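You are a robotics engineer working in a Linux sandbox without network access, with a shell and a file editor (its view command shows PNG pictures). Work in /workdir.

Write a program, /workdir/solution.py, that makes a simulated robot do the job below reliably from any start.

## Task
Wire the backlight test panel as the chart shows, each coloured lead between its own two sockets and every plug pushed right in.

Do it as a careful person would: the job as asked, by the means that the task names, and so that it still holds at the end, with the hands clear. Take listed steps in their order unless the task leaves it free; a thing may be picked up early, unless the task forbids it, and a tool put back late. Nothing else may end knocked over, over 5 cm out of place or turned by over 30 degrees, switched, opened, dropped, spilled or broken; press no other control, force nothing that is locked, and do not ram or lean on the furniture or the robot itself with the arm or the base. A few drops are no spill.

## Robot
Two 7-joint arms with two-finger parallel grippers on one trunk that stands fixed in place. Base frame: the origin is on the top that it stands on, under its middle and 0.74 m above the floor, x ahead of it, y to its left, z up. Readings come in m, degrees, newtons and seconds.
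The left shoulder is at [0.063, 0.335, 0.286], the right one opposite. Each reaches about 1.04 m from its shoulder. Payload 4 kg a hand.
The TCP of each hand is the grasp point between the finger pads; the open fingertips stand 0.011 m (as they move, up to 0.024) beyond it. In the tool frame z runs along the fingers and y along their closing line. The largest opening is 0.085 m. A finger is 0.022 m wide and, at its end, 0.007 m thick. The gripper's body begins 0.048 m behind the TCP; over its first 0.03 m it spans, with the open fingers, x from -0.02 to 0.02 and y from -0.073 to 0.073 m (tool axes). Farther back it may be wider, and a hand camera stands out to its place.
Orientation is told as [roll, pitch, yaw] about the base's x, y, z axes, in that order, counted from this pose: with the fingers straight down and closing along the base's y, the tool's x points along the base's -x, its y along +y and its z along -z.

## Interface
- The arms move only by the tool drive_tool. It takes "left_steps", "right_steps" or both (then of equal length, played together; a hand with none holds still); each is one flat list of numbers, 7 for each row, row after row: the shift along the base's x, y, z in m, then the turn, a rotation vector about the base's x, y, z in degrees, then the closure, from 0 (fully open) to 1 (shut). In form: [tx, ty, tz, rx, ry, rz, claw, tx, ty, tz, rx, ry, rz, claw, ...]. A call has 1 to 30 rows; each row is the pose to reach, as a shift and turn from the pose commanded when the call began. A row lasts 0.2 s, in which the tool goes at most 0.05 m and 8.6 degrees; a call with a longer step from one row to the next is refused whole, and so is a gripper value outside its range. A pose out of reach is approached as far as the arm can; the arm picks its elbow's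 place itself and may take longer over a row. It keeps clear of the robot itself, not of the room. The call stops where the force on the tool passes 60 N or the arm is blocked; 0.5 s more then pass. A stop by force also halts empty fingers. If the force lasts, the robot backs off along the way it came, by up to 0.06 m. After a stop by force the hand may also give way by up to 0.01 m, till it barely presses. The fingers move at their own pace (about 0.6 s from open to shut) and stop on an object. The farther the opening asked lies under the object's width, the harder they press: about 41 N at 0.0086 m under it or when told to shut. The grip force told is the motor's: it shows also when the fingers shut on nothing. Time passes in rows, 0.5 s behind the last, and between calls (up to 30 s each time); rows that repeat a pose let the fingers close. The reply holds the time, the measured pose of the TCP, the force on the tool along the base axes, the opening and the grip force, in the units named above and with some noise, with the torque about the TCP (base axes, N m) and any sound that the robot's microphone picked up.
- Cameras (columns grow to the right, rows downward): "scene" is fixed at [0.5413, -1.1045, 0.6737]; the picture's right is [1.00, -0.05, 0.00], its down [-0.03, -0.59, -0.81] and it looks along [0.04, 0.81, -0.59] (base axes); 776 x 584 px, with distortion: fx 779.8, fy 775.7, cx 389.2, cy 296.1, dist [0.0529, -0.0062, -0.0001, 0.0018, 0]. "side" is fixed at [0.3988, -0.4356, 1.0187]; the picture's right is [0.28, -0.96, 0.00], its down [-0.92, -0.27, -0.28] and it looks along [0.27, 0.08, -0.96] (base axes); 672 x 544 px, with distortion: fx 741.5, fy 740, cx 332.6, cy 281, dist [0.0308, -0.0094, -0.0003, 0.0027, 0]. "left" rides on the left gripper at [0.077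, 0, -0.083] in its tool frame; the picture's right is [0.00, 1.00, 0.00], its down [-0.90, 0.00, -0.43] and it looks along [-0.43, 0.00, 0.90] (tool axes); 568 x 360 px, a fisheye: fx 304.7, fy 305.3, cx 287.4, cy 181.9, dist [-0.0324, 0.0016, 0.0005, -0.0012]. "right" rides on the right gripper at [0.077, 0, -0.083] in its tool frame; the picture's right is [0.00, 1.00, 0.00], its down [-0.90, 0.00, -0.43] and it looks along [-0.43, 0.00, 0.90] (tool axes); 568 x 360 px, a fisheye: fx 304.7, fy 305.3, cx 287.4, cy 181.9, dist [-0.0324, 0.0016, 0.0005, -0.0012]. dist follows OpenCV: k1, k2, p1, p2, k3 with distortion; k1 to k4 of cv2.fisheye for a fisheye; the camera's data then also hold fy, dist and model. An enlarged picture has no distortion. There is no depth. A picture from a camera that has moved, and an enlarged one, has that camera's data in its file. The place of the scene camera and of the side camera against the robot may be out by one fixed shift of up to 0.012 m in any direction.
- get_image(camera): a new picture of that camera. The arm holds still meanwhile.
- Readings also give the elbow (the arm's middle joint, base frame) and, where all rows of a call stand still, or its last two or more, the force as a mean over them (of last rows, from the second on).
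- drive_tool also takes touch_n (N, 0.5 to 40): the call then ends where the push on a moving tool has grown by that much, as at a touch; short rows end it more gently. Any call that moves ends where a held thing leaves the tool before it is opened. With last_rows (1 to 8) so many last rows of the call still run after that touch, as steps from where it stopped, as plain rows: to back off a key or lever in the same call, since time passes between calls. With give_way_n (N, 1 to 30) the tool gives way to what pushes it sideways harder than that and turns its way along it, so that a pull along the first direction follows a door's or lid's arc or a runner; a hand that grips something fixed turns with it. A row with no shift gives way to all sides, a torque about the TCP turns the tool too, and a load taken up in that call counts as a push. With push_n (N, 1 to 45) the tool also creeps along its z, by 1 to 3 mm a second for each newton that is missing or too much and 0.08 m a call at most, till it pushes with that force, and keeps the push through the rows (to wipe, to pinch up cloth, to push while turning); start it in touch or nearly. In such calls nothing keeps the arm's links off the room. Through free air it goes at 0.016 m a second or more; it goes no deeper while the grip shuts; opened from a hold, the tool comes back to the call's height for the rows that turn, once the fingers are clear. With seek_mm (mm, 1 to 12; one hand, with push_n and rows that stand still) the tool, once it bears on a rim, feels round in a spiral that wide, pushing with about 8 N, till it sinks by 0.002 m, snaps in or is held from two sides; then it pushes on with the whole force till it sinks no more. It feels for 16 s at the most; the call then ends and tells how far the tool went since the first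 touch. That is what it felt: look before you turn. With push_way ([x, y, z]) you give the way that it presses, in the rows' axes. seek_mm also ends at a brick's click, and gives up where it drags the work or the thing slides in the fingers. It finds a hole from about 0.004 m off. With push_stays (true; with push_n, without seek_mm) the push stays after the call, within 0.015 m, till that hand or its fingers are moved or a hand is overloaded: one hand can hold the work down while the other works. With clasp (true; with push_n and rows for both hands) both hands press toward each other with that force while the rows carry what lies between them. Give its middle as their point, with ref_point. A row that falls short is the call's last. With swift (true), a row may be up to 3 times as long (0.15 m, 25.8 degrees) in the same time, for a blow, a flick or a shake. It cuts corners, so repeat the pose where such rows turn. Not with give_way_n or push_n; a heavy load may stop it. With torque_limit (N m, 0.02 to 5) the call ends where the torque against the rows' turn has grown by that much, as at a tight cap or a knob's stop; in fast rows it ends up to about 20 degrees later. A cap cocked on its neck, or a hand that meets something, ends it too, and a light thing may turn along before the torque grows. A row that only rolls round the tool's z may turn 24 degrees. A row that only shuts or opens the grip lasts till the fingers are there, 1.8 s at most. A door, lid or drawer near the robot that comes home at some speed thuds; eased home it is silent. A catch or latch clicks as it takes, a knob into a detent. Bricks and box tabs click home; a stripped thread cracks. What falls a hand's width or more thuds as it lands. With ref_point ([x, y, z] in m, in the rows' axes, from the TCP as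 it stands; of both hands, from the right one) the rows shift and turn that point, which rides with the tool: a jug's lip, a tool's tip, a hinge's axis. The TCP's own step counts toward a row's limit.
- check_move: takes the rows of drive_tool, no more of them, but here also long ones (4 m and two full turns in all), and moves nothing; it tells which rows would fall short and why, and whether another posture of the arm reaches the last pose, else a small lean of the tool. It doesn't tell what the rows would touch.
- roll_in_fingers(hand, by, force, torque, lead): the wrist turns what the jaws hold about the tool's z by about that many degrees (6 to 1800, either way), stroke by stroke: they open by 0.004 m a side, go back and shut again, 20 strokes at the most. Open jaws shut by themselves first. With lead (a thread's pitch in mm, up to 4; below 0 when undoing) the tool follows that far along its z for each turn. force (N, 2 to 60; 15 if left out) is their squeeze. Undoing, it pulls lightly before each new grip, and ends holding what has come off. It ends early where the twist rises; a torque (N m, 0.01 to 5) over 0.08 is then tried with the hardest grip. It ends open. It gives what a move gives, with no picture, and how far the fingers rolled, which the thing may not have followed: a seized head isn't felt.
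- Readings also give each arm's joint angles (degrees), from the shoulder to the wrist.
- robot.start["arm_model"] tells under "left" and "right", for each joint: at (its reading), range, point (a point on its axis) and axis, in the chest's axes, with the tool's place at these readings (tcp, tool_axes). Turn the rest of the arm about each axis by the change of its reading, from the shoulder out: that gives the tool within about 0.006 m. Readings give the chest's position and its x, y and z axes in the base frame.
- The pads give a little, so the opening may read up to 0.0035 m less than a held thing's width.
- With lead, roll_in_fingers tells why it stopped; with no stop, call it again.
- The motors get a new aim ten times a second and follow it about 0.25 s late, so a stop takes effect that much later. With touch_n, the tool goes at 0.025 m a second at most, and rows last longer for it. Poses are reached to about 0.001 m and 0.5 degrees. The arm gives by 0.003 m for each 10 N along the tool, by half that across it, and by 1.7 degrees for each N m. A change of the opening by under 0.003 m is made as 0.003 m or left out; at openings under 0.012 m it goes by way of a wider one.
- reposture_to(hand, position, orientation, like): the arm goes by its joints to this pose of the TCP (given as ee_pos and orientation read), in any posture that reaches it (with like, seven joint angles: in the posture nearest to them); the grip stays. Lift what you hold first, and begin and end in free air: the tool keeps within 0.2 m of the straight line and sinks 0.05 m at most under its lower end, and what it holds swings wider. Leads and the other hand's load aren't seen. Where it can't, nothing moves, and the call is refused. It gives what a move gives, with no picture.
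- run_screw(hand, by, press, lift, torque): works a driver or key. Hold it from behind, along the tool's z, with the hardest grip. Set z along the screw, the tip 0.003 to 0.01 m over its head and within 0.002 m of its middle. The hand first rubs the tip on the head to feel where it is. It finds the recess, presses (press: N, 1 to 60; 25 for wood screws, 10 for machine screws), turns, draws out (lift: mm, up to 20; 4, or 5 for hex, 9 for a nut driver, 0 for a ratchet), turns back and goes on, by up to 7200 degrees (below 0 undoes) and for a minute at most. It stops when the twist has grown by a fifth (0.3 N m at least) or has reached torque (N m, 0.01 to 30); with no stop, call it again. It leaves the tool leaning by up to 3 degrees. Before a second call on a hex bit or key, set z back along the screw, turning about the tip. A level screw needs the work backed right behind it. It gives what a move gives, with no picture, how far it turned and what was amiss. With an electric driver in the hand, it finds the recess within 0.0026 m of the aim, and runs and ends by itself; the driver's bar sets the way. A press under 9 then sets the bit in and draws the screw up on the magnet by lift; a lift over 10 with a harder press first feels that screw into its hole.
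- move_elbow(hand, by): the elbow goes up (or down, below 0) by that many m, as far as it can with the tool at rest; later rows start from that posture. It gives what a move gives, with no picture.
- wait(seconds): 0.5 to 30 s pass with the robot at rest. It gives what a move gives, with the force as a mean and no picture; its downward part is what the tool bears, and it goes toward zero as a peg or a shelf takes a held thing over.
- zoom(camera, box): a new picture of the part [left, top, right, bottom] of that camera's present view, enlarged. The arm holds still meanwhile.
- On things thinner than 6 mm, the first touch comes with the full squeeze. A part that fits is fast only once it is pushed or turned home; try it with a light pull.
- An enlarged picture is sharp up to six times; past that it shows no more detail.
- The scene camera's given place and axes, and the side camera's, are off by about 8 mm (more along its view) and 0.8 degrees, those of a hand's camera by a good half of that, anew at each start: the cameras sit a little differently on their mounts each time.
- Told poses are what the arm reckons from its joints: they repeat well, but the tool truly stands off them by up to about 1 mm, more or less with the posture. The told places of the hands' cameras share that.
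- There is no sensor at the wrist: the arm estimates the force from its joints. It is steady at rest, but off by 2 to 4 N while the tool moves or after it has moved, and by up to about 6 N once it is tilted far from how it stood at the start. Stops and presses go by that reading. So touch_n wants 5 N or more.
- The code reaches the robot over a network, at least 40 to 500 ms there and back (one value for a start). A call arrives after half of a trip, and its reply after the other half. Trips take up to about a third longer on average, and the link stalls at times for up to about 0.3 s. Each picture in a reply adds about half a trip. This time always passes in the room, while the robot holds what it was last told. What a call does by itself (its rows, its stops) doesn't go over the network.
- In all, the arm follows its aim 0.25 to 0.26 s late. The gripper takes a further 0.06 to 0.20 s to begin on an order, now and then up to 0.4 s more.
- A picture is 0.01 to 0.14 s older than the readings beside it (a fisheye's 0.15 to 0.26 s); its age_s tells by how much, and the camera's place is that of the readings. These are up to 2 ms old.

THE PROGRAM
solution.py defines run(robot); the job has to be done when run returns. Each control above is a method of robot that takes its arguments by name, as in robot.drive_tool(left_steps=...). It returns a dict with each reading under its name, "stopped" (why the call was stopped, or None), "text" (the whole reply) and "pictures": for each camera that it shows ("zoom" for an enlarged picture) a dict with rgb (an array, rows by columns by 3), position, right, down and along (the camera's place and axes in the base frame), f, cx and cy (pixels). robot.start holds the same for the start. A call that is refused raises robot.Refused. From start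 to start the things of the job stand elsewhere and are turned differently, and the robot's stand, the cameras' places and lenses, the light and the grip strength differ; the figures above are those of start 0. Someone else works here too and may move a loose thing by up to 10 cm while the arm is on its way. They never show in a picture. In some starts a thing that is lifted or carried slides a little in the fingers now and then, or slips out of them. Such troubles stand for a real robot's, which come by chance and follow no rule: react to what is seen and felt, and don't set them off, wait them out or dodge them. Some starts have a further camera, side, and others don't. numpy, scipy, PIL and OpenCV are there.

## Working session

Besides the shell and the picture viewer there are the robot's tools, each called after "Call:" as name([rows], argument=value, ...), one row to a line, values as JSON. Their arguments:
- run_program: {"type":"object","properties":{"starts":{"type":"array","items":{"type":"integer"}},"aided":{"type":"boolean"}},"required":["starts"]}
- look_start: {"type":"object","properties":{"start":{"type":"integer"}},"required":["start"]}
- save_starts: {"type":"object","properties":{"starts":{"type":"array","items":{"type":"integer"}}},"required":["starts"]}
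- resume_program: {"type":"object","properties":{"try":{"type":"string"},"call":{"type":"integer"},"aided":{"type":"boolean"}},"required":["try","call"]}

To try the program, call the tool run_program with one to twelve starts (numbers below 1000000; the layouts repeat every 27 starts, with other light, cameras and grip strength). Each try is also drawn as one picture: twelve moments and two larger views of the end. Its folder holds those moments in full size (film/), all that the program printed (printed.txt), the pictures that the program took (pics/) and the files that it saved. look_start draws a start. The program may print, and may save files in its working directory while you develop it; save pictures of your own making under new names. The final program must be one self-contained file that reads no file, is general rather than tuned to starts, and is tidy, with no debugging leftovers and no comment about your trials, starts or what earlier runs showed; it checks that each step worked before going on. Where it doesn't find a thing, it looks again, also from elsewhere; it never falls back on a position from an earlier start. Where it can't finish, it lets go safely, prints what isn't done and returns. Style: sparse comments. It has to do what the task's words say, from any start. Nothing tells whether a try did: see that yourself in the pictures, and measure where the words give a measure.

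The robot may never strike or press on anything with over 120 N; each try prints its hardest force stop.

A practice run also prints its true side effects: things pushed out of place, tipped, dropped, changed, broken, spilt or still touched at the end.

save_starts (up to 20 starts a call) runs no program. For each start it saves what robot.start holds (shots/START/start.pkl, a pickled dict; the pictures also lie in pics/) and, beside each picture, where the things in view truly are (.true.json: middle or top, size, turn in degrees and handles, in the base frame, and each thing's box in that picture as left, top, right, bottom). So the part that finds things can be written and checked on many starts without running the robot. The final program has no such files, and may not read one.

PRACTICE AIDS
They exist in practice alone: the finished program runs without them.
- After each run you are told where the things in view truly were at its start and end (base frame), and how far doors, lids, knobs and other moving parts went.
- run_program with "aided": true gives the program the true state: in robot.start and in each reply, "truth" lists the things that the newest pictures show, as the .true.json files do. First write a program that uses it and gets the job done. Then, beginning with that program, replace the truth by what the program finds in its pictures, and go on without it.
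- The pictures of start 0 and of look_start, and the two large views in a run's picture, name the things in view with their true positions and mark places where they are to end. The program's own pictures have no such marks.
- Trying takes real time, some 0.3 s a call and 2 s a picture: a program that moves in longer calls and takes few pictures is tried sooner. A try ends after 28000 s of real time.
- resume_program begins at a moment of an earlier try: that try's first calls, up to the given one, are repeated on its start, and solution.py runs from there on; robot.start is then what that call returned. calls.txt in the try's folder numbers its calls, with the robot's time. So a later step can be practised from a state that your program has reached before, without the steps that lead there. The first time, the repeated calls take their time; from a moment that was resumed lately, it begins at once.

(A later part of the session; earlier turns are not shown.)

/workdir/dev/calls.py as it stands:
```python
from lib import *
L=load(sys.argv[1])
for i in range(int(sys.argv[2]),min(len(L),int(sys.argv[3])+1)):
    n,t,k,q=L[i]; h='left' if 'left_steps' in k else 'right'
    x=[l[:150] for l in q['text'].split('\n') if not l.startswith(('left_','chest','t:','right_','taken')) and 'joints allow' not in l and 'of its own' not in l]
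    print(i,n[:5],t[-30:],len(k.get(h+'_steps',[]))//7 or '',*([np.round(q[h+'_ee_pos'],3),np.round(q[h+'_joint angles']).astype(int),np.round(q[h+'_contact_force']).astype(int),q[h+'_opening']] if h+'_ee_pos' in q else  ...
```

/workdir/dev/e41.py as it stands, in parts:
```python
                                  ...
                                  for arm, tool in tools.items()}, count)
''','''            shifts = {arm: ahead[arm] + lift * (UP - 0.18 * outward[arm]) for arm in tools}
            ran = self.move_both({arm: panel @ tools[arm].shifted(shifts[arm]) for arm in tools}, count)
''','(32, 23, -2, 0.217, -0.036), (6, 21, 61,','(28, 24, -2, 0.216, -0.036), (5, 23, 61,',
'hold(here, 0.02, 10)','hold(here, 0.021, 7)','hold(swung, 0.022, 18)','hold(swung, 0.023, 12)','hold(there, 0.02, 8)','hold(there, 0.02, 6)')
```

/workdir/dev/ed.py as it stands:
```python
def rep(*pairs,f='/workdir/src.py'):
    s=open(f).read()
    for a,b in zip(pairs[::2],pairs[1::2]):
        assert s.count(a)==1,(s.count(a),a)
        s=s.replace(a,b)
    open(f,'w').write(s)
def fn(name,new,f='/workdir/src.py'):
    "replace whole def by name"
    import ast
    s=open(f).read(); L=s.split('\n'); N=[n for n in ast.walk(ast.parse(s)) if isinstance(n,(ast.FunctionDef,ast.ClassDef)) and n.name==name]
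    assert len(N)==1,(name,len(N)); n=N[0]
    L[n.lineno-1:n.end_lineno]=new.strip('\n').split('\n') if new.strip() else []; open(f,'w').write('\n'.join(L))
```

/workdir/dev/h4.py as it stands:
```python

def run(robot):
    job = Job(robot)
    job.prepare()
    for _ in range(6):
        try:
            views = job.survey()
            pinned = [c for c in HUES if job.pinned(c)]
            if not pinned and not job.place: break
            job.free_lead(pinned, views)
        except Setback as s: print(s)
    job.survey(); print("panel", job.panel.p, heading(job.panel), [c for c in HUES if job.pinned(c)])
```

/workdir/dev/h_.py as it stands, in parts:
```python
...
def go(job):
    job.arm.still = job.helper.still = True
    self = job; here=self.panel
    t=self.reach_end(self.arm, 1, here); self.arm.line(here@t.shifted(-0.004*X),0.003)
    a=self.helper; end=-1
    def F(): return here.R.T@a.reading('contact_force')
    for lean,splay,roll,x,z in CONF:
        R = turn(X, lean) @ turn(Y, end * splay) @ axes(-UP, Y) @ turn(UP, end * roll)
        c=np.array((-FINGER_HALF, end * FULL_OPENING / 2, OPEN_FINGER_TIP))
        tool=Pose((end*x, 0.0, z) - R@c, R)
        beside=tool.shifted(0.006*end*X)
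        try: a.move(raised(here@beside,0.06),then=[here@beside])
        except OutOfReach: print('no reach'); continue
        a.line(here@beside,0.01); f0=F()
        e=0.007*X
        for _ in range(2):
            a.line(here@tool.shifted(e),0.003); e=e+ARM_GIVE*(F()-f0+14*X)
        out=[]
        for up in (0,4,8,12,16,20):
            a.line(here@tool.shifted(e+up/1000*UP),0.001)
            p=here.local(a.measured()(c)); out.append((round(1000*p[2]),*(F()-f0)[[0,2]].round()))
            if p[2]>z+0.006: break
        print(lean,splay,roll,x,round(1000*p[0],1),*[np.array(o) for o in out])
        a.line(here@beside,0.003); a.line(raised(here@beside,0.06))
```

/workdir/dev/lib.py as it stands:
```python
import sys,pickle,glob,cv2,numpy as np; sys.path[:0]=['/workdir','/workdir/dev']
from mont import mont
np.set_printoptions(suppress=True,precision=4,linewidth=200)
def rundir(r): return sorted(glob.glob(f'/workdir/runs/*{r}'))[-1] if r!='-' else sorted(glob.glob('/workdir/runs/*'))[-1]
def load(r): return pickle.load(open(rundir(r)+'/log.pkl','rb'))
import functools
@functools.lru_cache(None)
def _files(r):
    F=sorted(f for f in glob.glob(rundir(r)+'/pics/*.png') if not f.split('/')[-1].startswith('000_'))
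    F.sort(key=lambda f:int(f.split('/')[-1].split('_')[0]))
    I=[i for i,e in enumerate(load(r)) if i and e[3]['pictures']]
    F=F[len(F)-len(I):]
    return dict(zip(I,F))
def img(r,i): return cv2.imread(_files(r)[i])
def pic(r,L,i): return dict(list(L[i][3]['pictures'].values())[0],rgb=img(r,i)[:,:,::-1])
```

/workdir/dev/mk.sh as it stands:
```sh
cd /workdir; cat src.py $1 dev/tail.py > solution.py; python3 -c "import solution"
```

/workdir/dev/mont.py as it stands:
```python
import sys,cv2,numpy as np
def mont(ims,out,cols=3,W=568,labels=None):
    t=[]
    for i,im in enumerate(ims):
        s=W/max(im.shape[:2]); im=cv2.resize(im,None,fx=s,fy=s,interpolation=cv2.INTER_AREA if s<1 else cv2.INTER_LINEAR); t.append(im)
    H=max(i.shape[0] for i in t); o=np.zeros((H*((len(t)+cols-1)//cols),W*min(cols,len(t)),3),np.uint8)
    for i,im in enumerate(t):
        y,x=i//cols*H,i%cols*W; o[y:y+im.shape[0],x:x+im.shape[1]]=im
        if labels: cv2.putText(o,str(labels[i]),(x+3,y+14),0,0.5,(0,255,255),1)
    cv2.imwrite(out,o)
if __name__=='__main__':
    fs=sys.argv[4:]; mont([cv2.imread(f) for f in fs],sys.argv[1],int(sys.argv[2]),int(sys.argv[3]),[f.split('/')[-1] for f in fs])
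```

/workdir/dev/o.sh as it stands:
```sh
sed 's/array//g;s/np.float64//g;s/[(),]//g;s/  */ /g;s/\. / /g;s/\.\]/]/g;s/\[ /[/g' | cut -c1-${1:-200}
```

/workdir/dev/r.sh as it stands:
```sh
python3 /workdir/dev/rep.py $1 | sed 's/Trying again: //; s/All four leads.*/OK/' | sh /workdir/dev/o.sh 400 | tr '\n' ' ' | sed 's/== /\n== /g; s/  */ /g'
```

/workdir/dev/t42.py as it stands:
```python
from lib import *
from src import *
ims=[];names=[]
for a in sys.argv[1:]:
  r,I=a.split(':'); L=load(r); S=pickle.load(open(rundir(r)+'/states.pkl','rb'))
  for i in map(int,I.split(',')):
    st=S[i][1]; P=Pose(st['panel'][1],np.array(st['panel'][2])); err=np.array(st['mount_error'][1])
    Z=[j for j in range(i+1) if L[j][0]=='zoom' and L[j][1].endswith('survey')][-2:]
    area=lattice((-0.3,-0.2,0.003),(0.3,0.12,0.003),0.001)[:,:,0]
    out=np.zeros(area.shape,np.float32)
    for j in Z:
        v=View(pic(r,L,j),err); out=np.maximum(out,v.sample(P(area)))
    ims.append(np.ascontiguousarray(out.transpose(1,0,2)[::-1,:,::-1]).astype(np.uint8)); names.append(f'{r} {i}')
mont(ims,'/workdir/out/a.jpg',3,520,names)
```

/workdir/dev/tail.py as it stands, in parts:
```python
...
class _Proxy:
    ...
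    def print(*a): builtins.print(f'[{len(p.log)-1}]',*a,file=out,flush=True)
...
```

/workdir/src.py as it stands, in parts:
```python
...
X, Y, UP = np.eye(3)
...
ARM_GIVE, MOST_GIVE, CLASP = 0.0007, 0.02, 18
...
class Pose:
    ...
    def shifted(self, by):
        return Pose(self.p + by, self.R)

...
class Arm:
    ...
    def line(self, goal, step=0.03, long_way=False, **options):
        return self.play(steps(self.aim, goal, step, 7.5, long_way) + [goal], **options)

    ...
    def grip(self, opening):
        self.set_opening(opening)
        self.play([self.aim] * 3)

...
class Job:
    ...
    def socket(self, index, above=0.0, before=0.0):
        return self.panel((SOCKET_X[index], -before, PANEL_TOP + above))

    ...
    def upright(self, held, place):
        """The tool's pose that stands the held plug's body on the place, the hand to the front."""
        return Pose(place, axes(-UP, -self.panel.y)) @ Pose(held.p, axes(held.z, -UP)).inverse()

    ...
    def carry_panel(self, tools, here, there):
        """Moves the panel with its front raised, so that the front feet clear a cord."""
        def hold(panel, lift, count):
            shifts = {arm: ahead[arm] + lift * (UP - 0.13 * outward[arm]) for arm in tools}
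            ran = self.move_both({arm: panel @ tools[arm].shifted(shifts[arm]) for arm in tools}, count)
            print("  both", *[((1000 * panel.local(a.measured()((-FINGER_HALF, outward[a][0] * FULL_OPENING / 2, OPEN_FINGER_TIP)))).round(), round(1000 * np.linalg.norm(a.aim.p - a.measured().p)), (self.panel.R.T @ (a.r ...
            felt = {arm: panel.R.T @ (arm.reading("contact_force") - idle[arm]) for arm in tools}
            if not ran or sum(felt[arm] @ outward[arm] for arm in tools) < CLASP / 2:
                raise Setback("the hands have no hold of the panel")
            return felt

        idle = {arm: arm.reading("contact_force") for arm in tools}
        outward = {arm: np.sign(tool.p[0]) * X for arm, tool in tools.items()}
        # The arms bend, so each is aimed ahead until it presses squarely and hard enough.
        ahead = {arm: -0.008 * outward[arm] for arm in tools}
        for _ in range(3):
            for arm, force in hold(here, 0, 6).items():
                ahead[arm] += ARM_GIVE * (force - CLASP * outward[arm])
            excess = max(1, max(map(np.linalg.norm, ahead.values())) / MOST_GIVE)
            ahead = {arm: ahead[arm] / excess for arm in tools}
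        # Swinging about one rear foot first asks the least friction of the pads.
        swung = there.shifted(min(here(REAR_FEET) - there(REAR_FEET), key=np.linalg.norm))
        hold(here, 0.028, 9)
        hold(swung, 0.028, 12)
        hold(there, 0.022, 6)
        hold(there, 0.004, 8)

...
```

Call:
run_program(starts=[217,222,223,159])

```text
start 217: the program ran to its end; ended at 155 s after 106 calls; force stops 0; side effects: none; picture: runs/051_start217/film.png
truly, at the start (base frame, m): red patch lead middle [0.693, -0.445, 0.003]; red banana plug middle [0.566, -0.319, 0.006], turned 119.0 degrees; red banana plug middle [0.82, -0.57, 0.006], turned 126.0 degrees; yellow patch lead middle [0.609, -0.27, 0.003]; yellow banana plug middle [0.503, -0.127, 0.008], turned 127.0 degrees; yellow banana plug middle [0.714, -0.414, 0.006], turned 120.0 degrees; green patch lead middle [0.611, -0.483, 0.003]; green banana plug middle [0.478, -0.364, 0.006], turned 115.0 degrees; green banana plug middle [0.744, -0.602, 0.006], turned 142.0 degrees; blue patch lead middle [0.587, -0.417, 0.003]; blue banana plug middle [0.511, -0.255, 0.006], turned 133.0 degrees; blue banana plug middle [0.662, -0.579, 0.006], turned -66.0 degrees
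truly, at the end (base frame, m): red patch lead middle [0.693, -0.445, 0.003]; red banana plug middle [0.566, -0.319, 0.006], turned 119.0 degrees; red banana plug middle [0.82, -0.57, 0.006], turned 126.0 degrees; yellow patch lead middle [0.588, -0.287, 0.003]; yellow banana plug middle [0.45, -0.221, 0.008], turned 24.0 degrees; yellow banana plug middle [0.714, -0.413, 0.006], turned -146.0 degrees; green patch lead middle [0.611, -0.483, 0.003]; green banana plug middle [0.478, -0.364, 0.006], turned 115.0 degrees; green banana plug middle [0.744, -0.602, 0.006], turned 142.0 degrees; blue patch lead middle [0.587, -0.417, 0.003]; blue banana plug middle [0.511, -0.255, 0.006], turned 133.0 degrees; blue banana plug middle [0.662, -0.579, 0.006], turned -66.0 degrees; backlight test panel middle [0.718, -0.274, 0.028], turned -44.0 degrees; wiring chart middle [0.837, -0.153, 0.133], turned -45.0 degrees

start 222: the program ran to its end; ended at 157 s after 107 calls; force stops 0; side effects: none; picture: runs/051_start222/film.png
truly, at the start (base frame, m): red patch lead middle [0.722, -0.446, 0.003]; red banana plug middle [0.582, -0.336, 0.006], turned 109.0 degrees; red banana plug middle [0.862, -0.557, 0.006], turned 121.0 degrees; yellow patch lead middle [0.603, -0.234, 0.003]; yellow banana plug middle [0.517, -0.077, 0.006], turned 119.0 degrees; yellow banana plug middle [0.69, -0.39, 0.006], turned 111.0 degrees; green patch lead middle [0.529, -0.382, 0.003]; green banana plug middle [0.419, -0.241, 0.006], turned 90.0 degrees; green banana plug middle [0.639, -0.522, 0.006], turned 83.0 degrees; blue patch lead middle [0.605, -0.432, 0.003]; blue banana plug middle [0.484, -0.3, 0.006], turned -148.0 degrees; blue banana plug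 middle [0.728, -0.561, 0.006], turned 145.0 degrees
truly, at the end (base frame, m): red patch lead middle [0.722, -0.446, 0.003]; red banana plug middle [0.582, -0.336, 0.006], turned 126.0 degrees; red banana plug middle [0.862, -0.557, 0.006], turned 133.0 degrees; yellow patch lead middle [0.579, -0.262, 0.004]; yellow banana plug middle [0.437, -0.244, 0.018], turned -142.0 degrees; yellow banana plug middle [0.692, -0.391, 0.006], turned 178.0 degrees; green patch lead middle [0.529, -0.382, 0.003]; green banana plug middle [0.419, -0.241, 0.006], turned -156.0 degrees; green banana plug middle [0.639, -0.522, 0.006], turned 75.0 degrees; blue patch lead middle [0.605, -0.432, 0.003]; blue banana plug middle [0.484, -0.3, 0.006], turned 48.0 degrees; blue banana plug middle [0.728, -0.561, 0.006], turned 145.0 degrees; backlight test panel middle [0.71, -0.276, 0.028], turned -44.0 degrees

start 223: the program ran to its end; ended at 145 s after 106 calls; force stops 0; side effects: none; picture: runs/051_start223/film.png
truly, at the start (base frame, m): red patch lead middle [0.595, -0.433, 0.003]; red banana plug middle [0.463, -0.312, 0.006], turned 123.0 degrees; red banana plug middle [0.726, -0.554, 0.006], turned 129.0 degrees; yellow patch lead middle [0.741, -0.381, 0.002]; yellow banana plug middle [0.584, -0.295, 0.006], turned 129.0 degrees; yellow banana plug middle [0.897, -0.467, 0.007], turned 152.0 degrees; green patch lead middle [0.5, -0.433, 0.003]; green banana plug middle [0.376, -0.304, 0.006], turned 120.0 degrees; green banana plug middle [0.624, -0.561, 0.006], turned 116.0 degrees; blue patch lead middle [0.565, -0.306, 0.003]; blue banana plug middle [0.438, -0.182, 0.006], turned 159.0 degrees; blue banana plug middle [0.692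, -0.431, 0.006], turned 169.0 degrees; wiring chart middle [0.837, -0.153, 0.133], turned -45.0 degrees; backlight test panel middle [0.718, -0.272, 0.028], turned -45.0 degrees
truly, at the end (base frame, m): red patch lead middle [0.595, -0.433, 0.003]; red banana plug middle [0.463, -0.312, 0.006], turned 123.0 degrees; red banana plug middle [0.726, -0.554, 0.006], turned 129.0 degrees; yellow patch lead middle [0.742, -0.391, 0.003]; yellow banana plug middle [0.594, -0.3, 0.006], turned 120.0 degrees; yellow banana plug middle [0.806, -0.528, 0.008], turned -81.0 degrees; green patch lead middle [0.5, -0.433, 0.003]; green banana plug middle [0.376, -0.304, 0.006], turned 120.0 degrees; green banana plug middle [0.624, -0.561, 0.006], turned 116.0 degrees; blue patch lead middle [0.565, -0.306, 0.003]; blue banana plug middle [0.438, -0.182, 0.006], turned 159.0 degrees; blue banana plug middle [0.692, -0.431, 0.006], turned 169.0 degrees; backlight test panel middle [0.715, -0.276, 0.03], turned -46.0 degrees; wiring chart middle [0.837, -0.153, 0.133], turned -45.0 degrees

start 159: the program ran to its end; ended at 144 s after 106 calls; force stops 0; side effects: none; picture: runs/051_start159/film.png
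truly, at the start (base frame, m): red patch lead middle [0.501, -0.333, 0.004]; red banana plug middle [0.388, -0.195, 0.006], turned -165.0 degrees; red banana plug middle [0.611, -0.474, 0.006], turned 80.0 degrees; yellow patch lead middle [0.765, -0.389, 0.003]; yellow banana plug middle [0.607, -0.305, 0.006], turned -179.0 degrees; yellow banana plug middle [0.923, -0.472, 0.006], turned 154.0 degrees; green patch lead middle [0.644, -0.487, 0.005]; green banana plug middle [0.477, -0.476, 0.006], turned 45.0 degrees; green banana plug middle [0.802, -0.565, 0.006], turned -145.0 degrees; blue patch lead middle [0.547, -0.386, 0.003]; blue banana plug middle [0.387, -0.307, 0.006], turned 168.0 degrees; blue banana plug middle [0.707, -0.465, 0.006], turned 165.0 degrees
truly, at the end (base frame, m): red patch lead middle [0.501, -0.333, 0.004]; red banana plug middle [0.388, -0.195, 0.006], turned -165.0 degrees; red banana plug middle [0.611, -0.474, 0.006], turned 74.0 degrees; yellow patch lead middle [0.726, -0.419, 0.003]; yellow banana plug middle [0.603, -0.302, 0.006], turned 102.0 degrees; yellow banana plug middle [0.766, -0.568, 0.007], turned -133.0 degrees; green patch lead middle [0.646, -0.486, 0.006]; green banana plug middle [0.477, -0.476, 0.006], turned 45.0 degrees; green banana plug middle [0.803, -0.565, 0.006], turned -178.0 degrees; blue patch lead middle [0.547, -0.386, 0.003]; blue banana plug middle [0.387, -0.307, 0.006], turned 168.0 degrees; blue banana plug middle [0.707, -0.465, 0.006], turned 165.0 degrees; backlight test panel middle [0.711, -0.275, 0.028], turned -45.0 degrees
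```

```bash
cd /workdir && for d in runs/051_*; do echo == $d; grep -v -e calib -e "'red'" -e " pre " -e " turn " -e " draw " $d/out.txt | sed '1d;3d;5,6d' | sh dev/o.sh 160; done
```

```text
== runs/051_start159
[79] free 0.051 ['yellow']
[88] hold 61 0.649 0.713
[91] both [-214 -36 2] 10 [-18 -0 1] [204 -23 2] 14 [16 0 0] 
[92] both [-215 -35 14] 20 [-22 1 -9] [202 -26 13] 19 [22 2 -13] 
[93] both [-213 -36 19] 17 [-20 -2 -8] [204 -29 13] 23 [23 1 -12] 
[94] both [-212 -44 18] 15 [-17 -9 -6] [205 -32 12] 24 [25 -2 -12] 
[95] both [-214 -42 7] 11 [-18 -7 1] [204 -32 2] 21 [22 -6 -4] 
[106] panel [0.6894 -0.2959 0 ] -45.08270878931744 []
== runs/051_start217
[78] free 0.034 []
[88] hold 63 0.719 0.687
[91] both [-213 -36 2] 11 [-15 1 -0] [204 -27 1] 12 [18 3 -3] 
[92] both [-214 -36 11] 23 [-21 1 -7] [203 -30 10] 17 [24 2 -16] 
[93] both [-213 -43 18] 20 [-21 -3 -6] [205 -31 13] 19 [22 -3 -14] 
[94] both [-211 -43 16] 18 [-19 -4 -3] [206 -33 10] 20 [20 -3 -13] 
[95] both [-211 -42 8] 12 [-16 -3 5] [206 -33 1] 18 [13 -12 -2] 
[106] panel [0.6957 -0.2955 0 ] -44.4248429169016 []
== runs/051_start222
[79] free 0.056 ['yellow']
[89] hold 63 0.727 0.678
[92] both [-213 -37 3] 12 [-17 -0 1] [203 -27 1] 10 [17 -0 1] 
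[93] both [-214 -35 15] 21 [-23 2 -6] [202 -29 15] 14 [24 0 -10] 
[94] both [-212 -38 12] 23 [-16 -1 -10] [204 -30 19] 15 [18 -6 -7] 
[95] both [-212 -39 9] 24 [-16 -1 -10] [204 -32 15] 15 [15 -6 -7] 
[96] both [-211 -37 3] 14 [-15 -0 -4] [204 -31 5] 14 [11 -11 -0] 
[107] panel [0.6874 -0.2971 0 ] -44.390895344384745 []
== runs/051_start223
[79] free 0.047 ['yellow']
[88] hold 61 0.658 0.719
[91] both [-215 -37 2] 11 [-19 0 1] [204 -22 3] 18 [17 1 -0] 
[92] both [-216 -36 12] 21 [-20 2 -12] [203 -25 13] 21 [25 1 -14] 
[93] both [-216 -36 15] 21 [-22 -0 -10] [203 -31 16] 23 [23 -1 -10] 
[94] both [-214 -44 15] 18 [-21 -7 -7] [204 -31 16] 24 [23 -4 -8] 
[95] both [-214 -41 8] 11 [-18 -6 3] [204 -26 12] 23 [17 -3 6] 
[106] panel [0.6957 -0.296 0 ] -45.68000395839321 ['yellow']
```

```bash
cd /workdir/dev && cat > e42.py <<'E'
from ed import *
rep('0.18 * outward','0.13 * outward','hold(here, 0.021, 7)','hold(here, 0.028, 9)','hold(swung, 0.023, 12)','hold(swung, 0.028, 12)','hold(there, 0.02, 6)','hold(there, 0.022, 6)')
E
python3 e42.py; cd ..; sed -i 's/range(2)/range(6)/' dev/h4.py; sh dev/mk.sh dev/h4.py
```

```text
(no output)
```

Call:
run_program(starts=[222,223,168,186])

```text
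start 222: the program ran to its end; ended at 166 s after 117 calls; force stops 0; side effects: none; picture: runs/052_start222/film.png
truly, at the start (base frame, m): red patch lead middle [0.722, -0.446, 0.003]; red banana plug middle [0.582, -0.336, 0.006], turned 109.0 degrees; red banana plug middle [0.862, -0.557, 0.006], turned 121.0 degrees; yellow patch lead middle [0.603, -0.234, 0.003]; yellow banana plug middle [0.517, -0.077, 0.006], turned 119.0 degrees; yellow banana plug middle [0.69, -0.39, 0.006], turned 111.0 degrees; green patch lead middle [0.529, -0.382, 0.003]; green banana plug middle [0.419, -0.241, 0.006], turned 90.0 degrees; green banana plug middle [0.639, -0.522, 0.006], turned 83.0 degrees; blue patch lead middle [0.605, -0.432, 0.003]; blue banana plug middle [0.484, -0.3, 0.006], turned -148.0 degrees; blue banana plug middle [0.728, -0.561, 0.006], turned 145.0 degrees
truly, at the end (base frame, m): red patch lead middle [0.722, -0.446, 0.003]; red banana plug middle [0.582, -0.336, 0.006], turned 126.0 degrees; red banana plug middle [0.862, -0.557, 0.006], turned 133.0 degrees; yellow patch lead middle [0.579, -0.259, 0.004]; yellow banana plug middle [0.438, -0.236, 0.014], turned -55.0 degrees; yellow banana plug middle [0.692, -0.39, 0.006], turned 179.0 degrees; green patch lead middle [0.529, -0.382, 0.003]; green banana plug middle [0.419, -0.241, 0.006], turned 44.0 degrees; green banana plug middle [0.639, -0.522, 0.006], turned 79.0 degrees; blue patch lead middle [0.605, -0.432, 0.003]; blue banana plug middle [0.484, -0.3, 0.006], turned 61.0 degrees; blue banana plug middle [0.728, -0.561, 0.006], turned 145.0 degrees; backlight test panel middle [0.708, -0.275, 0.028], turned -44.0 degrees

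start 223: the program ran to its end; ended at 241 s after 183 calls; force stops 0; side effects: none; picture: runs/052_start223/film.png
truly, at the start (base frame, m): red patch lead middle [0.595, -0.433, 0.003]; red banana plug middle [0.463, -0.312, 0.006], turned 123.0 degrees; red banana plug middle [0.726, -0.554, 0.006], turned 129.0 degrees; yellow patch lead middle [0.741, -0.381, 0.002]; yellow banana plug middle [0.584, -0.295, 0.006], turned 129.0 degrees; yellow banana plug middle [0.897, -0.467, 0.007], turned 152.0 degrees; green patch lead middle [0.5, -0.433, 0.003]; green banana plug middle [0.376, -0.304, 0.006], turned 120.0 degrees; green banana plug middle [0.624, -0.561, 0.006], turned 116.0 degrees; blue patch lead middle [0.565, -0.306, 0.003]; blue banana plug middle [0.438, -0.182, 0.006], turned 159.0 degrees; blue banana plug middle [0.692, -0.431, 0.006], turned 169.0 degrees; wiring chart middle [0.837, -0.153, 0.133], turned -45.0 degrees; backlight test panel middle [0.718, -0.272, 0.028], turned -45.0 degrees
truly, at the end (base frame, m): red patch lead middle [0.595, -0.433, 0.003]; red banana plug middle [0.463, -0.312, 0.006], turned 123.0 degrees; red banana plug middle [0.726, -0.554, 0.006], turned 129.0 degrees; yellow patch lead middle [0.716, -0.398, 0.004]; yellow banana plug middle [0.581, -0.292, 0.006], turned 66.0 degrees; yellow banana plug middle [0.758, -0.545, 0.008], turned -153.0 degrees; green patch lead middle [0.5, -0.433, 0.003]; green banana plug middle [0.376, -0.304, 0.006], turned 120.0 degrees; green banana plug middle [0.624, -0.561, 0.006], turned 116.0 degrees; blue patch lead middle [0.565, -0.306, 0.003]; blue banana plug middle [0.438, -0.182, 0.006], turned 159.0 degrees; blue banana plug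 middle [0.692, -0.431, 0.006], turned 169.0 degrees; backlight test panel middle [0.717, -0.272, 0.028], turned -45.0 degrees; wiring chart middle [0.837, -0.153, 0.133], turned -45.0 degrees

start 168: the program ran to its end; ended at 160 s after 117 calls; force stops 0; side effects: none; picture: runs/052_start168/film.png
truly, at the start (base frame, m): red patch lead middle [0.722, -0.446, 0.003]; red banana plug middle [0.582, -0.336, 0.006], turned 109.0 degrees; red banana plug middle [0.862, -0.557, 0.006], turned 121.0 degrees; yellow patch lead middle [0.603, -0.234, 0.003]; yellow banana plug middle [0.517, -0.077, 0.006], turned 119.0 degrees; yellow banana plug middle [0.69, -0.39, 0.006], turned 111.0 degrees; green patch lead middle [0.529, -0.382, 0.003]; green banana plug middle [0.419, -0.241, 0.006], turned 90.0 degrees; green banana plug middle [0.639, -0.522, 0.006], turned 83.0 degrees; blue patch lead middle [0.605, -0.432, 0.003]; blue banana plug middle [0.484, -0.3, 0.006], turned -148.0 degrees; blue banana plug middle [0.728, -0.561, 0.006], turned 145.0 degrees
truly, at the end (base frame, m): red patch lead middle [0.722, -0.446, 0.003]; red banana plug middle [0.582, -0.336, 0.006], turned 126.0 degrees; red banana plug middle [0.862, -0.557, 0.006], turned 133.0 degrees; yellow patch lead middle [0.58, -0.258, 0.004]; yellow banana plug middle [0.44, -0.238, 0.015], turned 43.0 degrees; yellow banana plug middle [0.691, -0.39, 0.006], turned -162.0 degrees; green patch lead middle [0.529, -0.382, 0.003]; green banana plug middle [0.42, -0.241, 0.006], turned 50.0 degrees; green banana plug middle [0.639, -0.522, 0.006], turned 78.0 degrees; blue patch lead middle [0.605, -0.432, 0.003]; blue banana plug middle [0.484, -0.3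, 0.006], turned 64.0 degrees; blue banana plug middle [0.728, -0.561, 0.006], turned 145.0 degrees; backlight test panel middle [0.708, -0.275, 0.028], turned -44.0 degrees

start 186: the program ran to its end; ended at 189 s after 116 calls; force stops 0; side effects: none; picture: runs/052_start186/film.png
truly, at the start (base frame, m): red patch lead middle [0.501, -0.333, 0.004]; red banana plug middle [0.388, -0.195, 0.006], turned -165.0 degrees; red banana plug middle [0.611, -0.474, 0.006], turned 80.0 degrees; yellow patch lead middle [0.765, -0.389, 0.003]; yellow banana plug middle [0.607, -0.305, 0.006], turned -179.0 degrees; yellow banana plug middle [0.923, -0.472, 0.006], turned 154.0 degrees; green patch lead middle [0.644, -0.487, 0.005]; green banana plug middle [0.477, -0.476, 0.006], turned 45.0 degrees; green banana plug middle [0.802, -0.565, 0.006], turned -145.0 degrees; blue patch lead middle [0.547, -0.386, 0.003]; blue banana plug middle [0.387, -0.307, 0.006], turned 168.0 degrees; blue banana plug middle [0.707, -0.465, 0.006], turned 165.0 degrees
truly, at the end (base frame, m): red patch lead middle [0.501, -0.333, 0.004]; red banana plug middle [0.388, -0.195, 0.006], turned -165.0 degrees; red banana plug middle [0.611, -0.474, 0.006], turned 71.0 degrees; yellow patch lead middle [0.727, -0.418, 0.003]; yellow banana plug middle [0.604, -0.303, 0.006], turned 139.0 degrees; yellow banana plug middle [0.767, -0.568, 0.006], turned -60.0 degrees; green patch lead middle [0.647, -0.487, 0.006]; green banana plug middle [0.477, -0.476, 0.006], turned 45.0 degrees; green banana plug middle [0.805, -0.565, 0.006], turned -178.0 degrees; blue patch lead middle [0.547, -0.386, 0.003]; blue banana plug middle [0.387, -0.307, 0.006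], turned 168.0 degrees; blue banana plug middle [0.707, -0.465, 0.006], turned 165.0 degrees; backlight test panel middle [0.712, -0.276, 0.028], turned -45.0 degrees
```

```bash
cd /workdir && for d in runs/052_*; do echo == $d; grep -v -e calib -e "'red'" -e " pre " -e " turn " -e " draw " $d/out.txt | sed '1d;3,6d' | sh dev/o.sh 160; done
```

```text
== runs/052_start168
[79] free 0.055 ['yellow']
[92] both [-213 -37 2] 10 [-17 0 1] [204 -27 1] 12 [21 3 -3] 
[93] both [-215 -35 17] 23 [-16 2 -12] [203 -30 18] 13 [21 1 -13] 
[94] both [-214 -40 13] 26 [-14 -1 -11] [203 -31 18] 14 [14 -6 -8] 
[95] both [-214 -40 9] 24 [-15 -2 -11] [203 -31 13] 14 [10 -6 -8] 
[96] both [-214 -38 2] 14 [-17 2 -4] [204 -31 2] 14 [7 -10 1] 
[107] free 0.004 []
[117] panel [0.6857 -0.2965 0 ] -44.28935666116504 []
== runs/052_start186
[79] free 0.05 ['yellow']
[91] both [-214 -36 2] 12 [-18 -0 1] [204 -23 2] 13 [18 1 -1] 
[92] both [-215 -34 22] 21 [-23 2 -8] [203 -24 21] 17 [21 2 -14] 
[93] both [-212 -37 26] 16 [-21 -2 -4] [205 -30 20] 22 [23 -2 -14] 
[94] both [-212 -45 21] 15 [-17 -8 -5] [206 -31 14] 22 [24 -1 -14] 
[95] both [-213 -44 8] 11 [-14 -7 1] [205 -30 1] 19 [21 -3 -6] 
[106] free 0.003 []
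[116] panel [0.6892 -0.2977 0 ] -44.70762786668501 []
== runs/052_start222
[79] free 0.056 ['yellow']
[92] both [-213 -36 3] 14 [-17 1 1] [203 -27 1] 11 [17 -0 -0] 
[93] both [-215 -34 20] 25 [-23 3 -7] [202 -29 20] 14 [23 2 -13] 
[94] both [-213 -37 14] 28 [-15 0 -10] [202 -31 22] 15 [14 -7 -8] 
[95] both [-213 -38 8] 28 [-15 1 -10] [202 -32 14] 15 [13 -7 -4] 
[96] both [-213 -36 3] 16 [-18 2 -4] [203 -32 3] 14 [10 -11 1] 
[107] free 0.004 []
[117] panel [0.6862 -0.2963 0 ] -44.287390969782024 []
== runs/052_start223
[79] free 0.047 ['yellow']
[91] both [-215 -36 3] 11 [-18 0 2] [204 -22 3] 17 [15 -2 0] 
[92] both [-216 -34 19] 23 [-18 2 -13] [203 -25 22] 20 [23 2 -12] 
[93] both [-210 -35 28] 12 [-16 0 -5] [189 -22 25] 7 [7 -2 -4] 
[94] both [-211 -42 25] 12 [-14 -7 -3] [189 -21 20] 6 [5 -1 -4] 
[95] both [-210 -38 17] 9 [-14 -2 9] [194 -18 16] 16 [5 3 10] 
[112] free 0.032 ['yellow']
[146] free 0.047 ['yellow']
[151] hold -2 0.601 0.604
[155] hold 61 0.664 0.72
[156] both [-215 -36 2] 6 [-13 0 3] [203 -23 2] 6 [6 2 -1] 
[157] both [-215 -36 2] 9 [-18 1 3] [203 -24 2] 14 [16 6 -5] 
[158] both [-215 -36 2] 10 [-17 -1 1] [203 -24 2] 17 [15 -1 0] 
[159] both [-216 -33 22] 19 [-20 3 -10] [201 -27 19] 21 [22 1 -14] 
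[160] both [-216 -34 23] 17 [-22 -1 -6] [201 -31 18] 23 [25 -0 -14] 
[161] both [-215 -42 19] 17 [-19 -7 -6] [202 -31 12] 22 [24 1 -14] 
[162] both [-216 -42 7] 13 [-16 -6 -1] [201 -30 1] 20 [21 -6 -5] 
[173] free 0.001 []
[183] panel [0.6973 -0.2933 0 ] -44.88004489020353 []
```

```bash
cd /workdir/dev && cat > e43.py <<'E'
from ed import *
rep('hold(here, 0.028, 9)','hold(here, 0.029, 9)','hold(swung, 0.028, 12)','hold(swung, 0.027, 12)','hold(there, 0.004, 8)','hold(there, 0.006, 8)',
'(force - CLASP * outward[arm])','(force - CLASP * outward[arm] - 2 * UP)')
E
python3 e43.py; cp ../src.py src_v9.py; cat > d1.py <<'E'

_n={'insert':0,'seat':0}
def _drop(job):
    print('DROP'); job.arm.grip(0.024); job.arm.line(job.arm.aim.shifted(0.001*UP)); job.arm.grip(0)
_ins,_aim=Job.insert,Job.aim_at
def _i(self,c,k):
    _n['insert']+=1
    if _n['insert'] in (1,7): _drop(self)
    _ins(self,c,k)
def _a(self,c,k):
    _n['seat']+=1
    if _n['seat'] in (3,8,10):
        self.arm.line(self.upright(self.held, self.socket(k, 0.055, 0.01)), 0.012); _drop(self)
    return _aim(self,c,k)
Job.insert,Job.aim_at=_i,_a
E
cd ..; sh dev/mk.sh dev/d1.py
```

```text
(no output)
```

Call:
run_program(starts=[219,230,236,228])

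```text
start 219: the program ran to its end; ended at 1897 s after 1630 calls; force stops 0; side effects: none; picture: runs/053_start219/film.png
truly, at the start (base frame, m): red patch lead middle [0.609, -0.477, 0.003]; red banana plug middle [0.477, -0.358, 0.006], turned -40.0 degrees; red banana plug middle [0.738, -0.601, 0.006], turned 116.0 degrees; yellow patch lead middle [0.69, -0.395, 0.003]; yellow banana plug middle [0.563, -0.269, 0.006], turned 154.0 degrees; yellow banana plug middle [0.817, -0.52, 0.006], turned 160.0 degrees; green patch lead middle [0.528, -0.423, 0.003]; green banana plug middle [0.428, -0.276, 0.006], turned 118.0 degrees; green banana plug middle [0.625, -0.572, 0.006], turned 79.0 degrees; blue patch lead middle [0.574, -0.344, 0.003]; blue banana plug middle [0.457, -0.209, 0.006], turned 155.0 degrees; blue banana plug middle [0.691, -0.479, 0.006], turned 163.0 degrees
truly, at the end (base frame, m): red patch lead middle [0.555, -0.235, 0.071]; red banana plug middle [0.564, -0.176, 0.054], turned 45.0 degrees; red banana plug middle [0.637, -0.245, 0.054], turned 136.0 degrees; yellow patch lead middle [0.752, -0.324, 0.135]; yellow banana plug middle [0.668, -0.275, 0.054], turned 51.0 degrees; yellow banana plug middle [0.781, -0.383, 0.054], turned 141.0 degrees; green patch lead middle [0.73, -0.342, 0.118]; green banana plug middle [0.709, -0.314, 0.054], turned 133.0 degrees; green banana plug middle [0.813, -0.413, 0.054], turned -132.0 degrees; blue patch lead middle [0.663, -0.383, 0.021]; blue banana plug middle [0.676, -0.439, 0.006], turned -10.0 degrees; blue banana plug middle [0.608, -0.339, 0.008], turned -135.0 degrees; backlight test panel middle [0.709, -0.273, 0.028], turned -44.0 degrees;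 wiring chart middle [0.835, -0.144, 0.133], turned -44.0 degrees

start 230: the program ran to its end; ended at 1083 s after 867 calls; force stops 0; side effects: none; picture: runs/053_start230/film.png
truly, at the start (base frame, m): red patch lead middle [0.539, -0.355, 0.003]; red banana plug middle [0.411, -0.231, 0.006], turned 122.0 degrees; red banana plug middle [0.668, -0.479, 0.006], turned 127.0 degrees; yellow patch lead middle [0.582, -0.272, 0.003]; yellow banana plug middle [0.476, -0.128, 0.006], turned 145.0 degrees; yellow banana plug middle [0.687, -0.415, 0.006], turned 151.0 degrees; green patch lead middle [0.52, -0.465, 0.003]; green banana plug middle [0.393, -0.34, 0.006], turned 121.0 degrees; green banana plug middle [0.647, -0.591, 0.006], turned 117.0 degrees; blue patch lead middle [0.648, -0.447, 0.003]; blue banana plug middle [0.536, -0.308, 0.006], turned 153.0 degrees; blue banana plug middle [0.76, -0.587, 0.006], turned 161.0 degrees
truly, at the end (base frame, m): red patch lead middle [0.625, -0.23, 0.131]; red banana plug middle [0.565, -0.185, 0.054], turned 47.0 degrees; red banana plug middle [0.637, -0.255, 0.054], turned -135.0 degrees; yellow patch lead middle [0.706, -0.319, 0.077]; yellow banana plug middle [0.669, -0.285, 0.054], turned 52.0 degrees; yellow banana plug middle [0.781, -0.393, 0.054], turned 49.0 degrees; green patch lead middle [0.752, -0.393, 0.139]; green banana plug middle [0.813, -0.424, 0.054], turned -43.0 degrees; green banana plug middle [0.709, -0.324, 0.055], turned 142.0 degrees; blue patch lead middle [0.657, -0.282, 0.075]; blue banana plug middle [0.597, -0.216, 0.054], turned 60.0 degrees; blue banana plug middle [0.741, -0.355, 0.054], turned -132.0 degrees; green lithium cell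 middle [0.906, -0.654, 0.038], turned -70.0 degrees; green lithium cell middle [0.937, -0.623, 0.038], turned -33.0 degrees; green lithium cell middle [0.931, -0.68, 0.038], turned -46.0 degrees; green lithium cell middle [0.962, -0.648, 0.038], turned -59.0 degrees

start 236: the program ran to its end; ended at 790 s after 613 calls; force stops 0; side effects: none; picture: runs/053_start236/film.png
truly, at the start (base frame, m): red patch lead middle [0.553, -0.48, 0.003]; red banana plug middle [0.426, -0.36, 0.006], turned 141.0 degrees; red banana plug middle [0.675, -0.606, 0.006], turned 149.0 degrees; yellow patch lead middle [0.6, -0.395, 0.003]; yellow banana plug middle [0.473, -0.269, 0.006], turned 154.0 degrees; yellow banana plug middle [0.726, -0.521, 0.006], turned 160.0 degrees; green patch lead middle [0.486, -0.43, 0.004]; green banana plug middle [0.336, -0.335, 0.006], turned 168.0 degrees; green banana plug middle [0.634, -0.53, 0.006], turned 10.0 degrees; blue patch lead middle [0.623, -0.479, 0.003]; blue banana plug middle [0.5, -0.349, 0.006], turned 157.0 degrees; blue banana plug middle [0.745, -0.609, 0.006], turned 166.0 degrees
truly, at the end (base frame, m): red patch lead middle [0.526, -0.242, 0.081]; red banana plug middle [0.534, -0.22, 0.054], turned -133.0 degrees; red banana plug middle [0.606, -0.289, 0.054], turned 127.0 degrees; yellow patch lead middle [0.709, -0.359, 0.144]; yellow banana plug middle [0.638, -0.319, 0.054], turned 46.0 degrees; yellow banana plug middle [0.751, -0.427, 0.054], turned -134.0 degrees; green patch lead middle [0.721, -0.388, 0.141]; green banana plug middle [0.679, -0.358, 0.054], turned 136.0 degrees; green banana plug middle [0.783, -0.457, 0.054], turned -137.0 degrees; blue patch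 lead middle [0.619, -0.311, 0.073]; blue banana plug middle [0.566, -0.25, 0.054], turned -130.0 degrees; blue banana plug middle [0.711, -0.388, 0.054], turned 47.0 degrees; green lithium cell middle [0.906, -0.725, 0.038], turned -70.0 degrees; green lithium cell middle [0.937, -0.694, 0.038], turned -33.0 degrees; backlight test panel middle [0.679, -0.317, 0.028], turned -44.0 degrees; green lithium cell middle [0.931, -0.75, 0.038], turned -46.0 degrees

start 228: the program ran to its end; ended at 1039 s after 663 calls; force stops 0; side effects: none; picture: runs/053_start228/film.png
truly, at the start (base frame, m): red patch lead middle [0.505, -0.406, 0.003]; red banana plug middle [0.406, -0.258, 0.006], turned 108.0 degrees; red banana plug middle [0.601, -0.556, 0.006], turned 108.0 degrees; yellow patch lead middle [0.631, -0.408, 0.003]; yellow banana plug middle [0.505, -0.282, 0.006], turned 153.0 degrees; yellow banana plug middle [0.757, -0.534, 0.006], turned 160.0 degrees; green patch lead middle [0.601, -0.512, 0.003]; green banana plug middle [0.478, -0.382, 0.006], turned 120.0 degrees; green banana plug middle [0.719, -0.646, 0.006], turned 119.0 degrees; blue patch lead middle [0.678, -0.509, 0.003]; blue banana plug middle [0.552, -0.383, 0.006], turned 159.0 degrees; blue banana plug middle [0.804, -0.635, 0.006], turned 167.0 degrees
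truly, at the end (base frame, m): red patch lead middle [0.636, -0.301, 0.085]; red banana plug middle [0.568, -0.259, 0.054], turned 45.0 degrees; red banana plug middle [0.639, -0.329, 0.054], turned -135.0 degrees; yellow patch lead middle [0.74, -0.388, 0.138]; yellow banana plug middle [0.671, -0.36, 0.054], turned 134.0 degrees; yellow banana plug middle [0.782, -0.469, 0.054], turned -138.0 degrees; green patch lead middle [0.781, -0.474, 0.087]; green banana plug middle [0.711, -0.399, 0.054], turned 44.0 degrees; green banana plug middle [0.813, -0.5, 0.054], turned 48.0 degrees; blue patch lead middle [0.674, -0.362, 0.139]; blue banana plug middle [0.599, -0.289, 0.054], turned 43.0 degrees; blue banana plug middle [0.742, -0.43, 0.054], turned -54.0 degrees; green lithium cell middle [0.906, -0.725, 0.038], turned -70.0 degrees; green lithium cell middle [0.937, -0.694, 0.038], turned -33.0 degrees; green lithium cell middle [0.931, -0.75, 0.038], turned -46.0 degrees; green lithium cell middle [0.962, -0.719, 0.038], turned -59.0 degrees
```

```bash
cd /workdir/dev && sh r.sh 053
```

```text
== 053_start219 44:y6 [60] DROP [65] a yellow plug slipped out. 73:y3-0mm18N 115:y6-1mm21N 158:b1 [180] DROP [184] a blue plug slipped out. i1[None] i1[NoneNone] i1[NoneNoneNone] 209:r0S4mm49N NOSNAP i0[6.1] i0[6.16.2] i0[6.16.26.0]-1mm26N 286:r2-1mm20N 327:b5 [343] DROP [348] a blue plug slipped out. 356:b1 [368] there is no room to grip a blue plug. 373:g7-0mm21N 416:g4-1mm21N 458:b5 [479] DROP [483] a blue plug slipped out. i5[None] i5[NoneNone] i5[NoneNoneNone] 508:b1 [532] a blue plug did not come up freely. 537:b5 570:b1-0mm23N 614:b5 [635] DROP [639] a blue plug slipped out. i5[None] i5[NoneNone] i5[NoneNoneNone] 664:b5 [677] a blue plug has moved. 685:b5 [710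] a blue plug did not come up freely. [715] start over 1 [721] pull [2.8 4.1 -0.2] 0.012 pop 740:b5 [741] the arm does not reach there. 746:b5 [747] the arm does not reach there. [748] the arm does not reach there. 753:b5 [754] the arm does not reach there. 759:b1-1mm21N 807:b5 [851] there is no room to grip a blue plug. 856:b5 [900] there is no room to grip a blue plug. [901] the arm does not reach there. 906:b5 [922] a blue plug is not where it was seen. 927:b5 [971] there is no room to grip a blue plug. [976] start over 1 [982] pull [6.4 2.8 -17.1] 0.012 [986] the plug in SUPPLY - did not come out. [988] the arm does not reach there. i1[10.9] i1[10.911.1] i1[10.911.1None]-2mm23N 1034:b5 [1078] there is no room to grip a blue plug. 1083:b5 [1099] a blue plug is not where it was seen. [1100] the arm does not reach there. 1105:b5 [1121] there is no room to grip a blue plug. 1126:b5 [1166] there is no room to grip a blue plug. [1171] start over 1 [1177] pull [1.3 2.7 1 ] 0.0125 pop 1196:b1<slid 1.0 8mm 20d><nohole><nohole> [1260] a blue plug did not find its socket. i1[None] i1[NoneNone] i1[NoneNoneNone] 1282:b5 [1288] the arm does not reach there. 1293:b1-0mm25N 1342:b5 [1358] a blue plug is not where it was seen. 1363:b5 [1407] there is no room to grip a blue plug. [1409] the arm does not reach there. 1414:b5 [1430] a blue plug is not where it was seen. 1435:b5 [1479] there is no room to grip a blue plug. [1484] start over 1 [1490] pull [1.3 4.3 -0.4] 0.012 pop 1509:b5 [1510] the arm does not reach there. 1515:b5 [1559] there is no room to grip a blue plug. [1561] the arm does not reach there. 1566:b5 [1567] the arm does not reach there. 1572:b5 [1573] the arm does not reach there. 1578:b5 [1622] there is no room to grip a blue plug. [1624] the arm does not reach there.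 1629:b5 [1630] the arm does not reach there. [1630] Not done: SUPPLY - has no plug. [1630] Not done: METER - has no plug. 
== 053_start228 44:y3 [60] DROP [65] a yellow plug slipped out. 73:y60mm16N 115:y30mm15N 156:b5 [177] DROP [181] a blue plug slipped out. i5[None] i5[NoneNone] i5[NoneNoneNone] 206:b1-0mm17N 247:b51mm18N 290:g7 [306] DROP [311] a green plug slipped out. 319:g4-0mm24N 363:g7 [363] a green plug is out of reach. 368:g71mm32N i7[1.7] i7[1.71.4] [421] pull [-0.3 -0.7 -1.2] 0.0121 pop [422] DROP [426] a green plug slipped out. i7[None] i7[NoneNone] 450:g7<slid 0.75 1mm 1d><slid 0.69 1mm 3d> [484] DROP [488] a green plug slipped out. i7[None] i7[NoneNone] 512:g7-1mm17N 562:r0-0mm19N 605:r2-1mm21N [663] OK 
== 053_start230 44:y3 [61] DROP [67] a yellow plug slipped out. 75:y3-1mm16N 116:y6-0mm21N 159:b1 [181] DROP [185] a blue plug slipped out. i1[None] i1[NoneNone] i1[NoneNoneNone] 210:r0-1mm20N 251:r2<nohole>-1mm23N 300:g7 [316] DROP [321] a green plug slipped out. 329:b5-0mm15N 370:b1 [392] DROP [396] a blue plug slipped out. i1[None] i1[NoneNone] i1[NoneNoneNone] 421:b1<slid 1.0 2mm 12d>1mm23N 464:g7 [472] there is no room to grip a green plug. 477:g4 [499] DROP [503] a green plug slipped out. i4[None] i4[NoneNone] i4[NoneNoneNone] 528:g4 561:g4-3mm42N i4[1.9] i4[1.92.3] i4[1.92.31.4] [617] pull [-2 -0.3 0.9] 0.012 pop <nohole><nohole>1mm30N i4[2.0] i4[2.02.2] i4[2.02.21.6] [662] pull [-1.8 -2.7 0.8] 0.012 pop <nohole><nohole>S2mm25N i4[1.6] i4[1.62.2] i4[1.62.21.8] [707] pull [-1.1 -1 -0.4] 0.012 pop <nohole><nohole>S1mm32N i4[None] i4[None1.9] i4[None1.91.0] [753] pull [-0.7 0.1 -0.1] 0.012 pop <nohole><nohole>-3mm30N i4[None] i4[None2.2] i4[None2.21.4] 798:g7-0mm22N i4[None] i4[NoneNone] i5[-0.1-0.1] i4[NoneNone0.9] i5[-0.1-0.1-0.2] [867] OK 
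== 053_start236 44:y3 [60] DROP [65] a yellow plug slipped out. 73:y6-0mm21N 116:y3-0mm19N 158:b1 [179] DROP [183] a blue plug slipped out. i1[None] i1[NoneNone] i1[NoneNoneNone] 208:b1-0mm20N 253:b5-0mm14N 295:g7 [311] DROP [317] a green plug slipped out. 325:g7-0mm18N 368:g4-1mm22N 411:r0 [432] DROP [436] a red plug slipped out. i0[None] i0[NoneNone] i0[NoneNoneNone] 461:r0-0mm15N 505:r2 [526] DROP [530] a red plug slipped out. i2[None] i2[NoneNone] i2[NoneNoneNone] 555:r20mm18N [613] OK 
```

```bash
cd /workdir/dev && cat > t43.py <<'E'
from lib import *
for r in sys.argv[1:]:
    L=load(r); print(r); last=None
    for i,(n,t,k,q) in enumerate(L):
        if n=='wait' and t.endswith('survey/steady'):
            j=np.round(q['right_joint angles']).astype(int)
            if last is None or abs(j-last)[[0,2,4]].max()>25: print(' ',i,j,np.round(q['right_elbow'],2)); last=j
E
python3 t43.py 053_start219 053_start230 053_start228 050_start222 | sh o.sh; python3 calls.py 053_start219 735 742 | sh o.sh 330;  python3 calls.py 053_start219 1629 1630 | sh o.sh 330; python3 t42.py 053_start219:356,664,807,1105,1578 053_start230:528
```

```text
053_start219
 42 [-51 42 -79 68 36 87 29] [0.23 -0.55 0.6 ]
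 284 [-39 28 -40 69 8 80 48] [0.21 -0.46 0.66]
 354 [-60 20 -66 88 9 74 41] [0.12 -0.45 0.68]
 506 [-51 42 -79 68 35 87 29] [0.23 -0.55 0.6 ]
 612 [17 31 60 71 140 -91 -98] [0.27 -0.27 0.64]
 683 [46 25 88 90 142 -89 -92] [0.2 -0.2 0.66]
 713 [2 46 71 50 122 -106 -91] [0.37 -0.33 0.58]
 738 [-161 -41 -99 68 126 -102 -88] [0.32 -0.23 0.6 ]
053_start230
 42 [-45 35 -56 65 19 84 44] [0.22 -0.5 0.63]
 191 [-65 31 -82 86 24 79 32] [0.14 -0.52 0.65]
 249 [-41 32 -45 65 13 83 49] [0.22 -0.48 0.65]
 402 [-37 13 -28 86 175 -75 -122] [0.13 -0.39 0.7 ]
 475 [3 11 22 87 163 -77 -110] [0.15 -0.33 0.7 ]
 509 [-6 44 52 44 133 -102 -95] [0.35 -0.37 0.59]
053_start228
 42 [-52 38 -58 61 22 87 48] [0.21 -0.53 0.62]
 317 [-72 34 -84 83 26 82 37] [0.12 -0.55 0.64]
 432 [-45 54 -70 32 43 104 55] [0.29 -0.58 0.54]
 494 [-71 44 -97 83 38 88 26] [0.14 -0.6 0.6 ]
 603 [-22 28 6 63 165 -85 -107] [0.24 -0.41 0.66]
 645 [4 36 60 64 136 -96 -89] [0.31 -0.32 0.62]
050_start222
 42 [-37 27 -35 70 4 79 50] [0.2 -0.45 0.66]
 495 [-49 36 -65 69 24 83 36] [0.21 -0.52 0.63]
735 drive start_over/lay_out/let_go/line 5 [0.674 -0.422 0.187] [-152 -51 -114 82 133 -55 1] [1 1 -1] 0.0221
736 check survey/move/route 3 every row is in reach
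737 drive survey/move/line 15 [0.573 -0.411 0.353] [-161 -41 -99 68 126 -102 -88] [1 2 -2] 0.0851
738 wait survey/steady [0.573 -0.411 0.353] [-161 -41 -99 68 126 -102 -88] [1 3 -2] 0.0851
739 zoom survey 
740 zoom survey 
741 check p/look_closely/look/move/route 1 right hand would fall short: row 1 row 1: joint 1 at its end 1 is at the shoulder; short by 0.144 m and 6.0 degrees; another posture of the arm rea
742 check survey/move/route 1 every row is in reach
1629 zoom survey 
1630 check p/look_closely/look/move/route 1 right hand would fall short: row 1 row 1: joint 1 at its end 1 is at the shoulder; short by 0.135 m and 6.0 degrees; another posture of the arm rea
```

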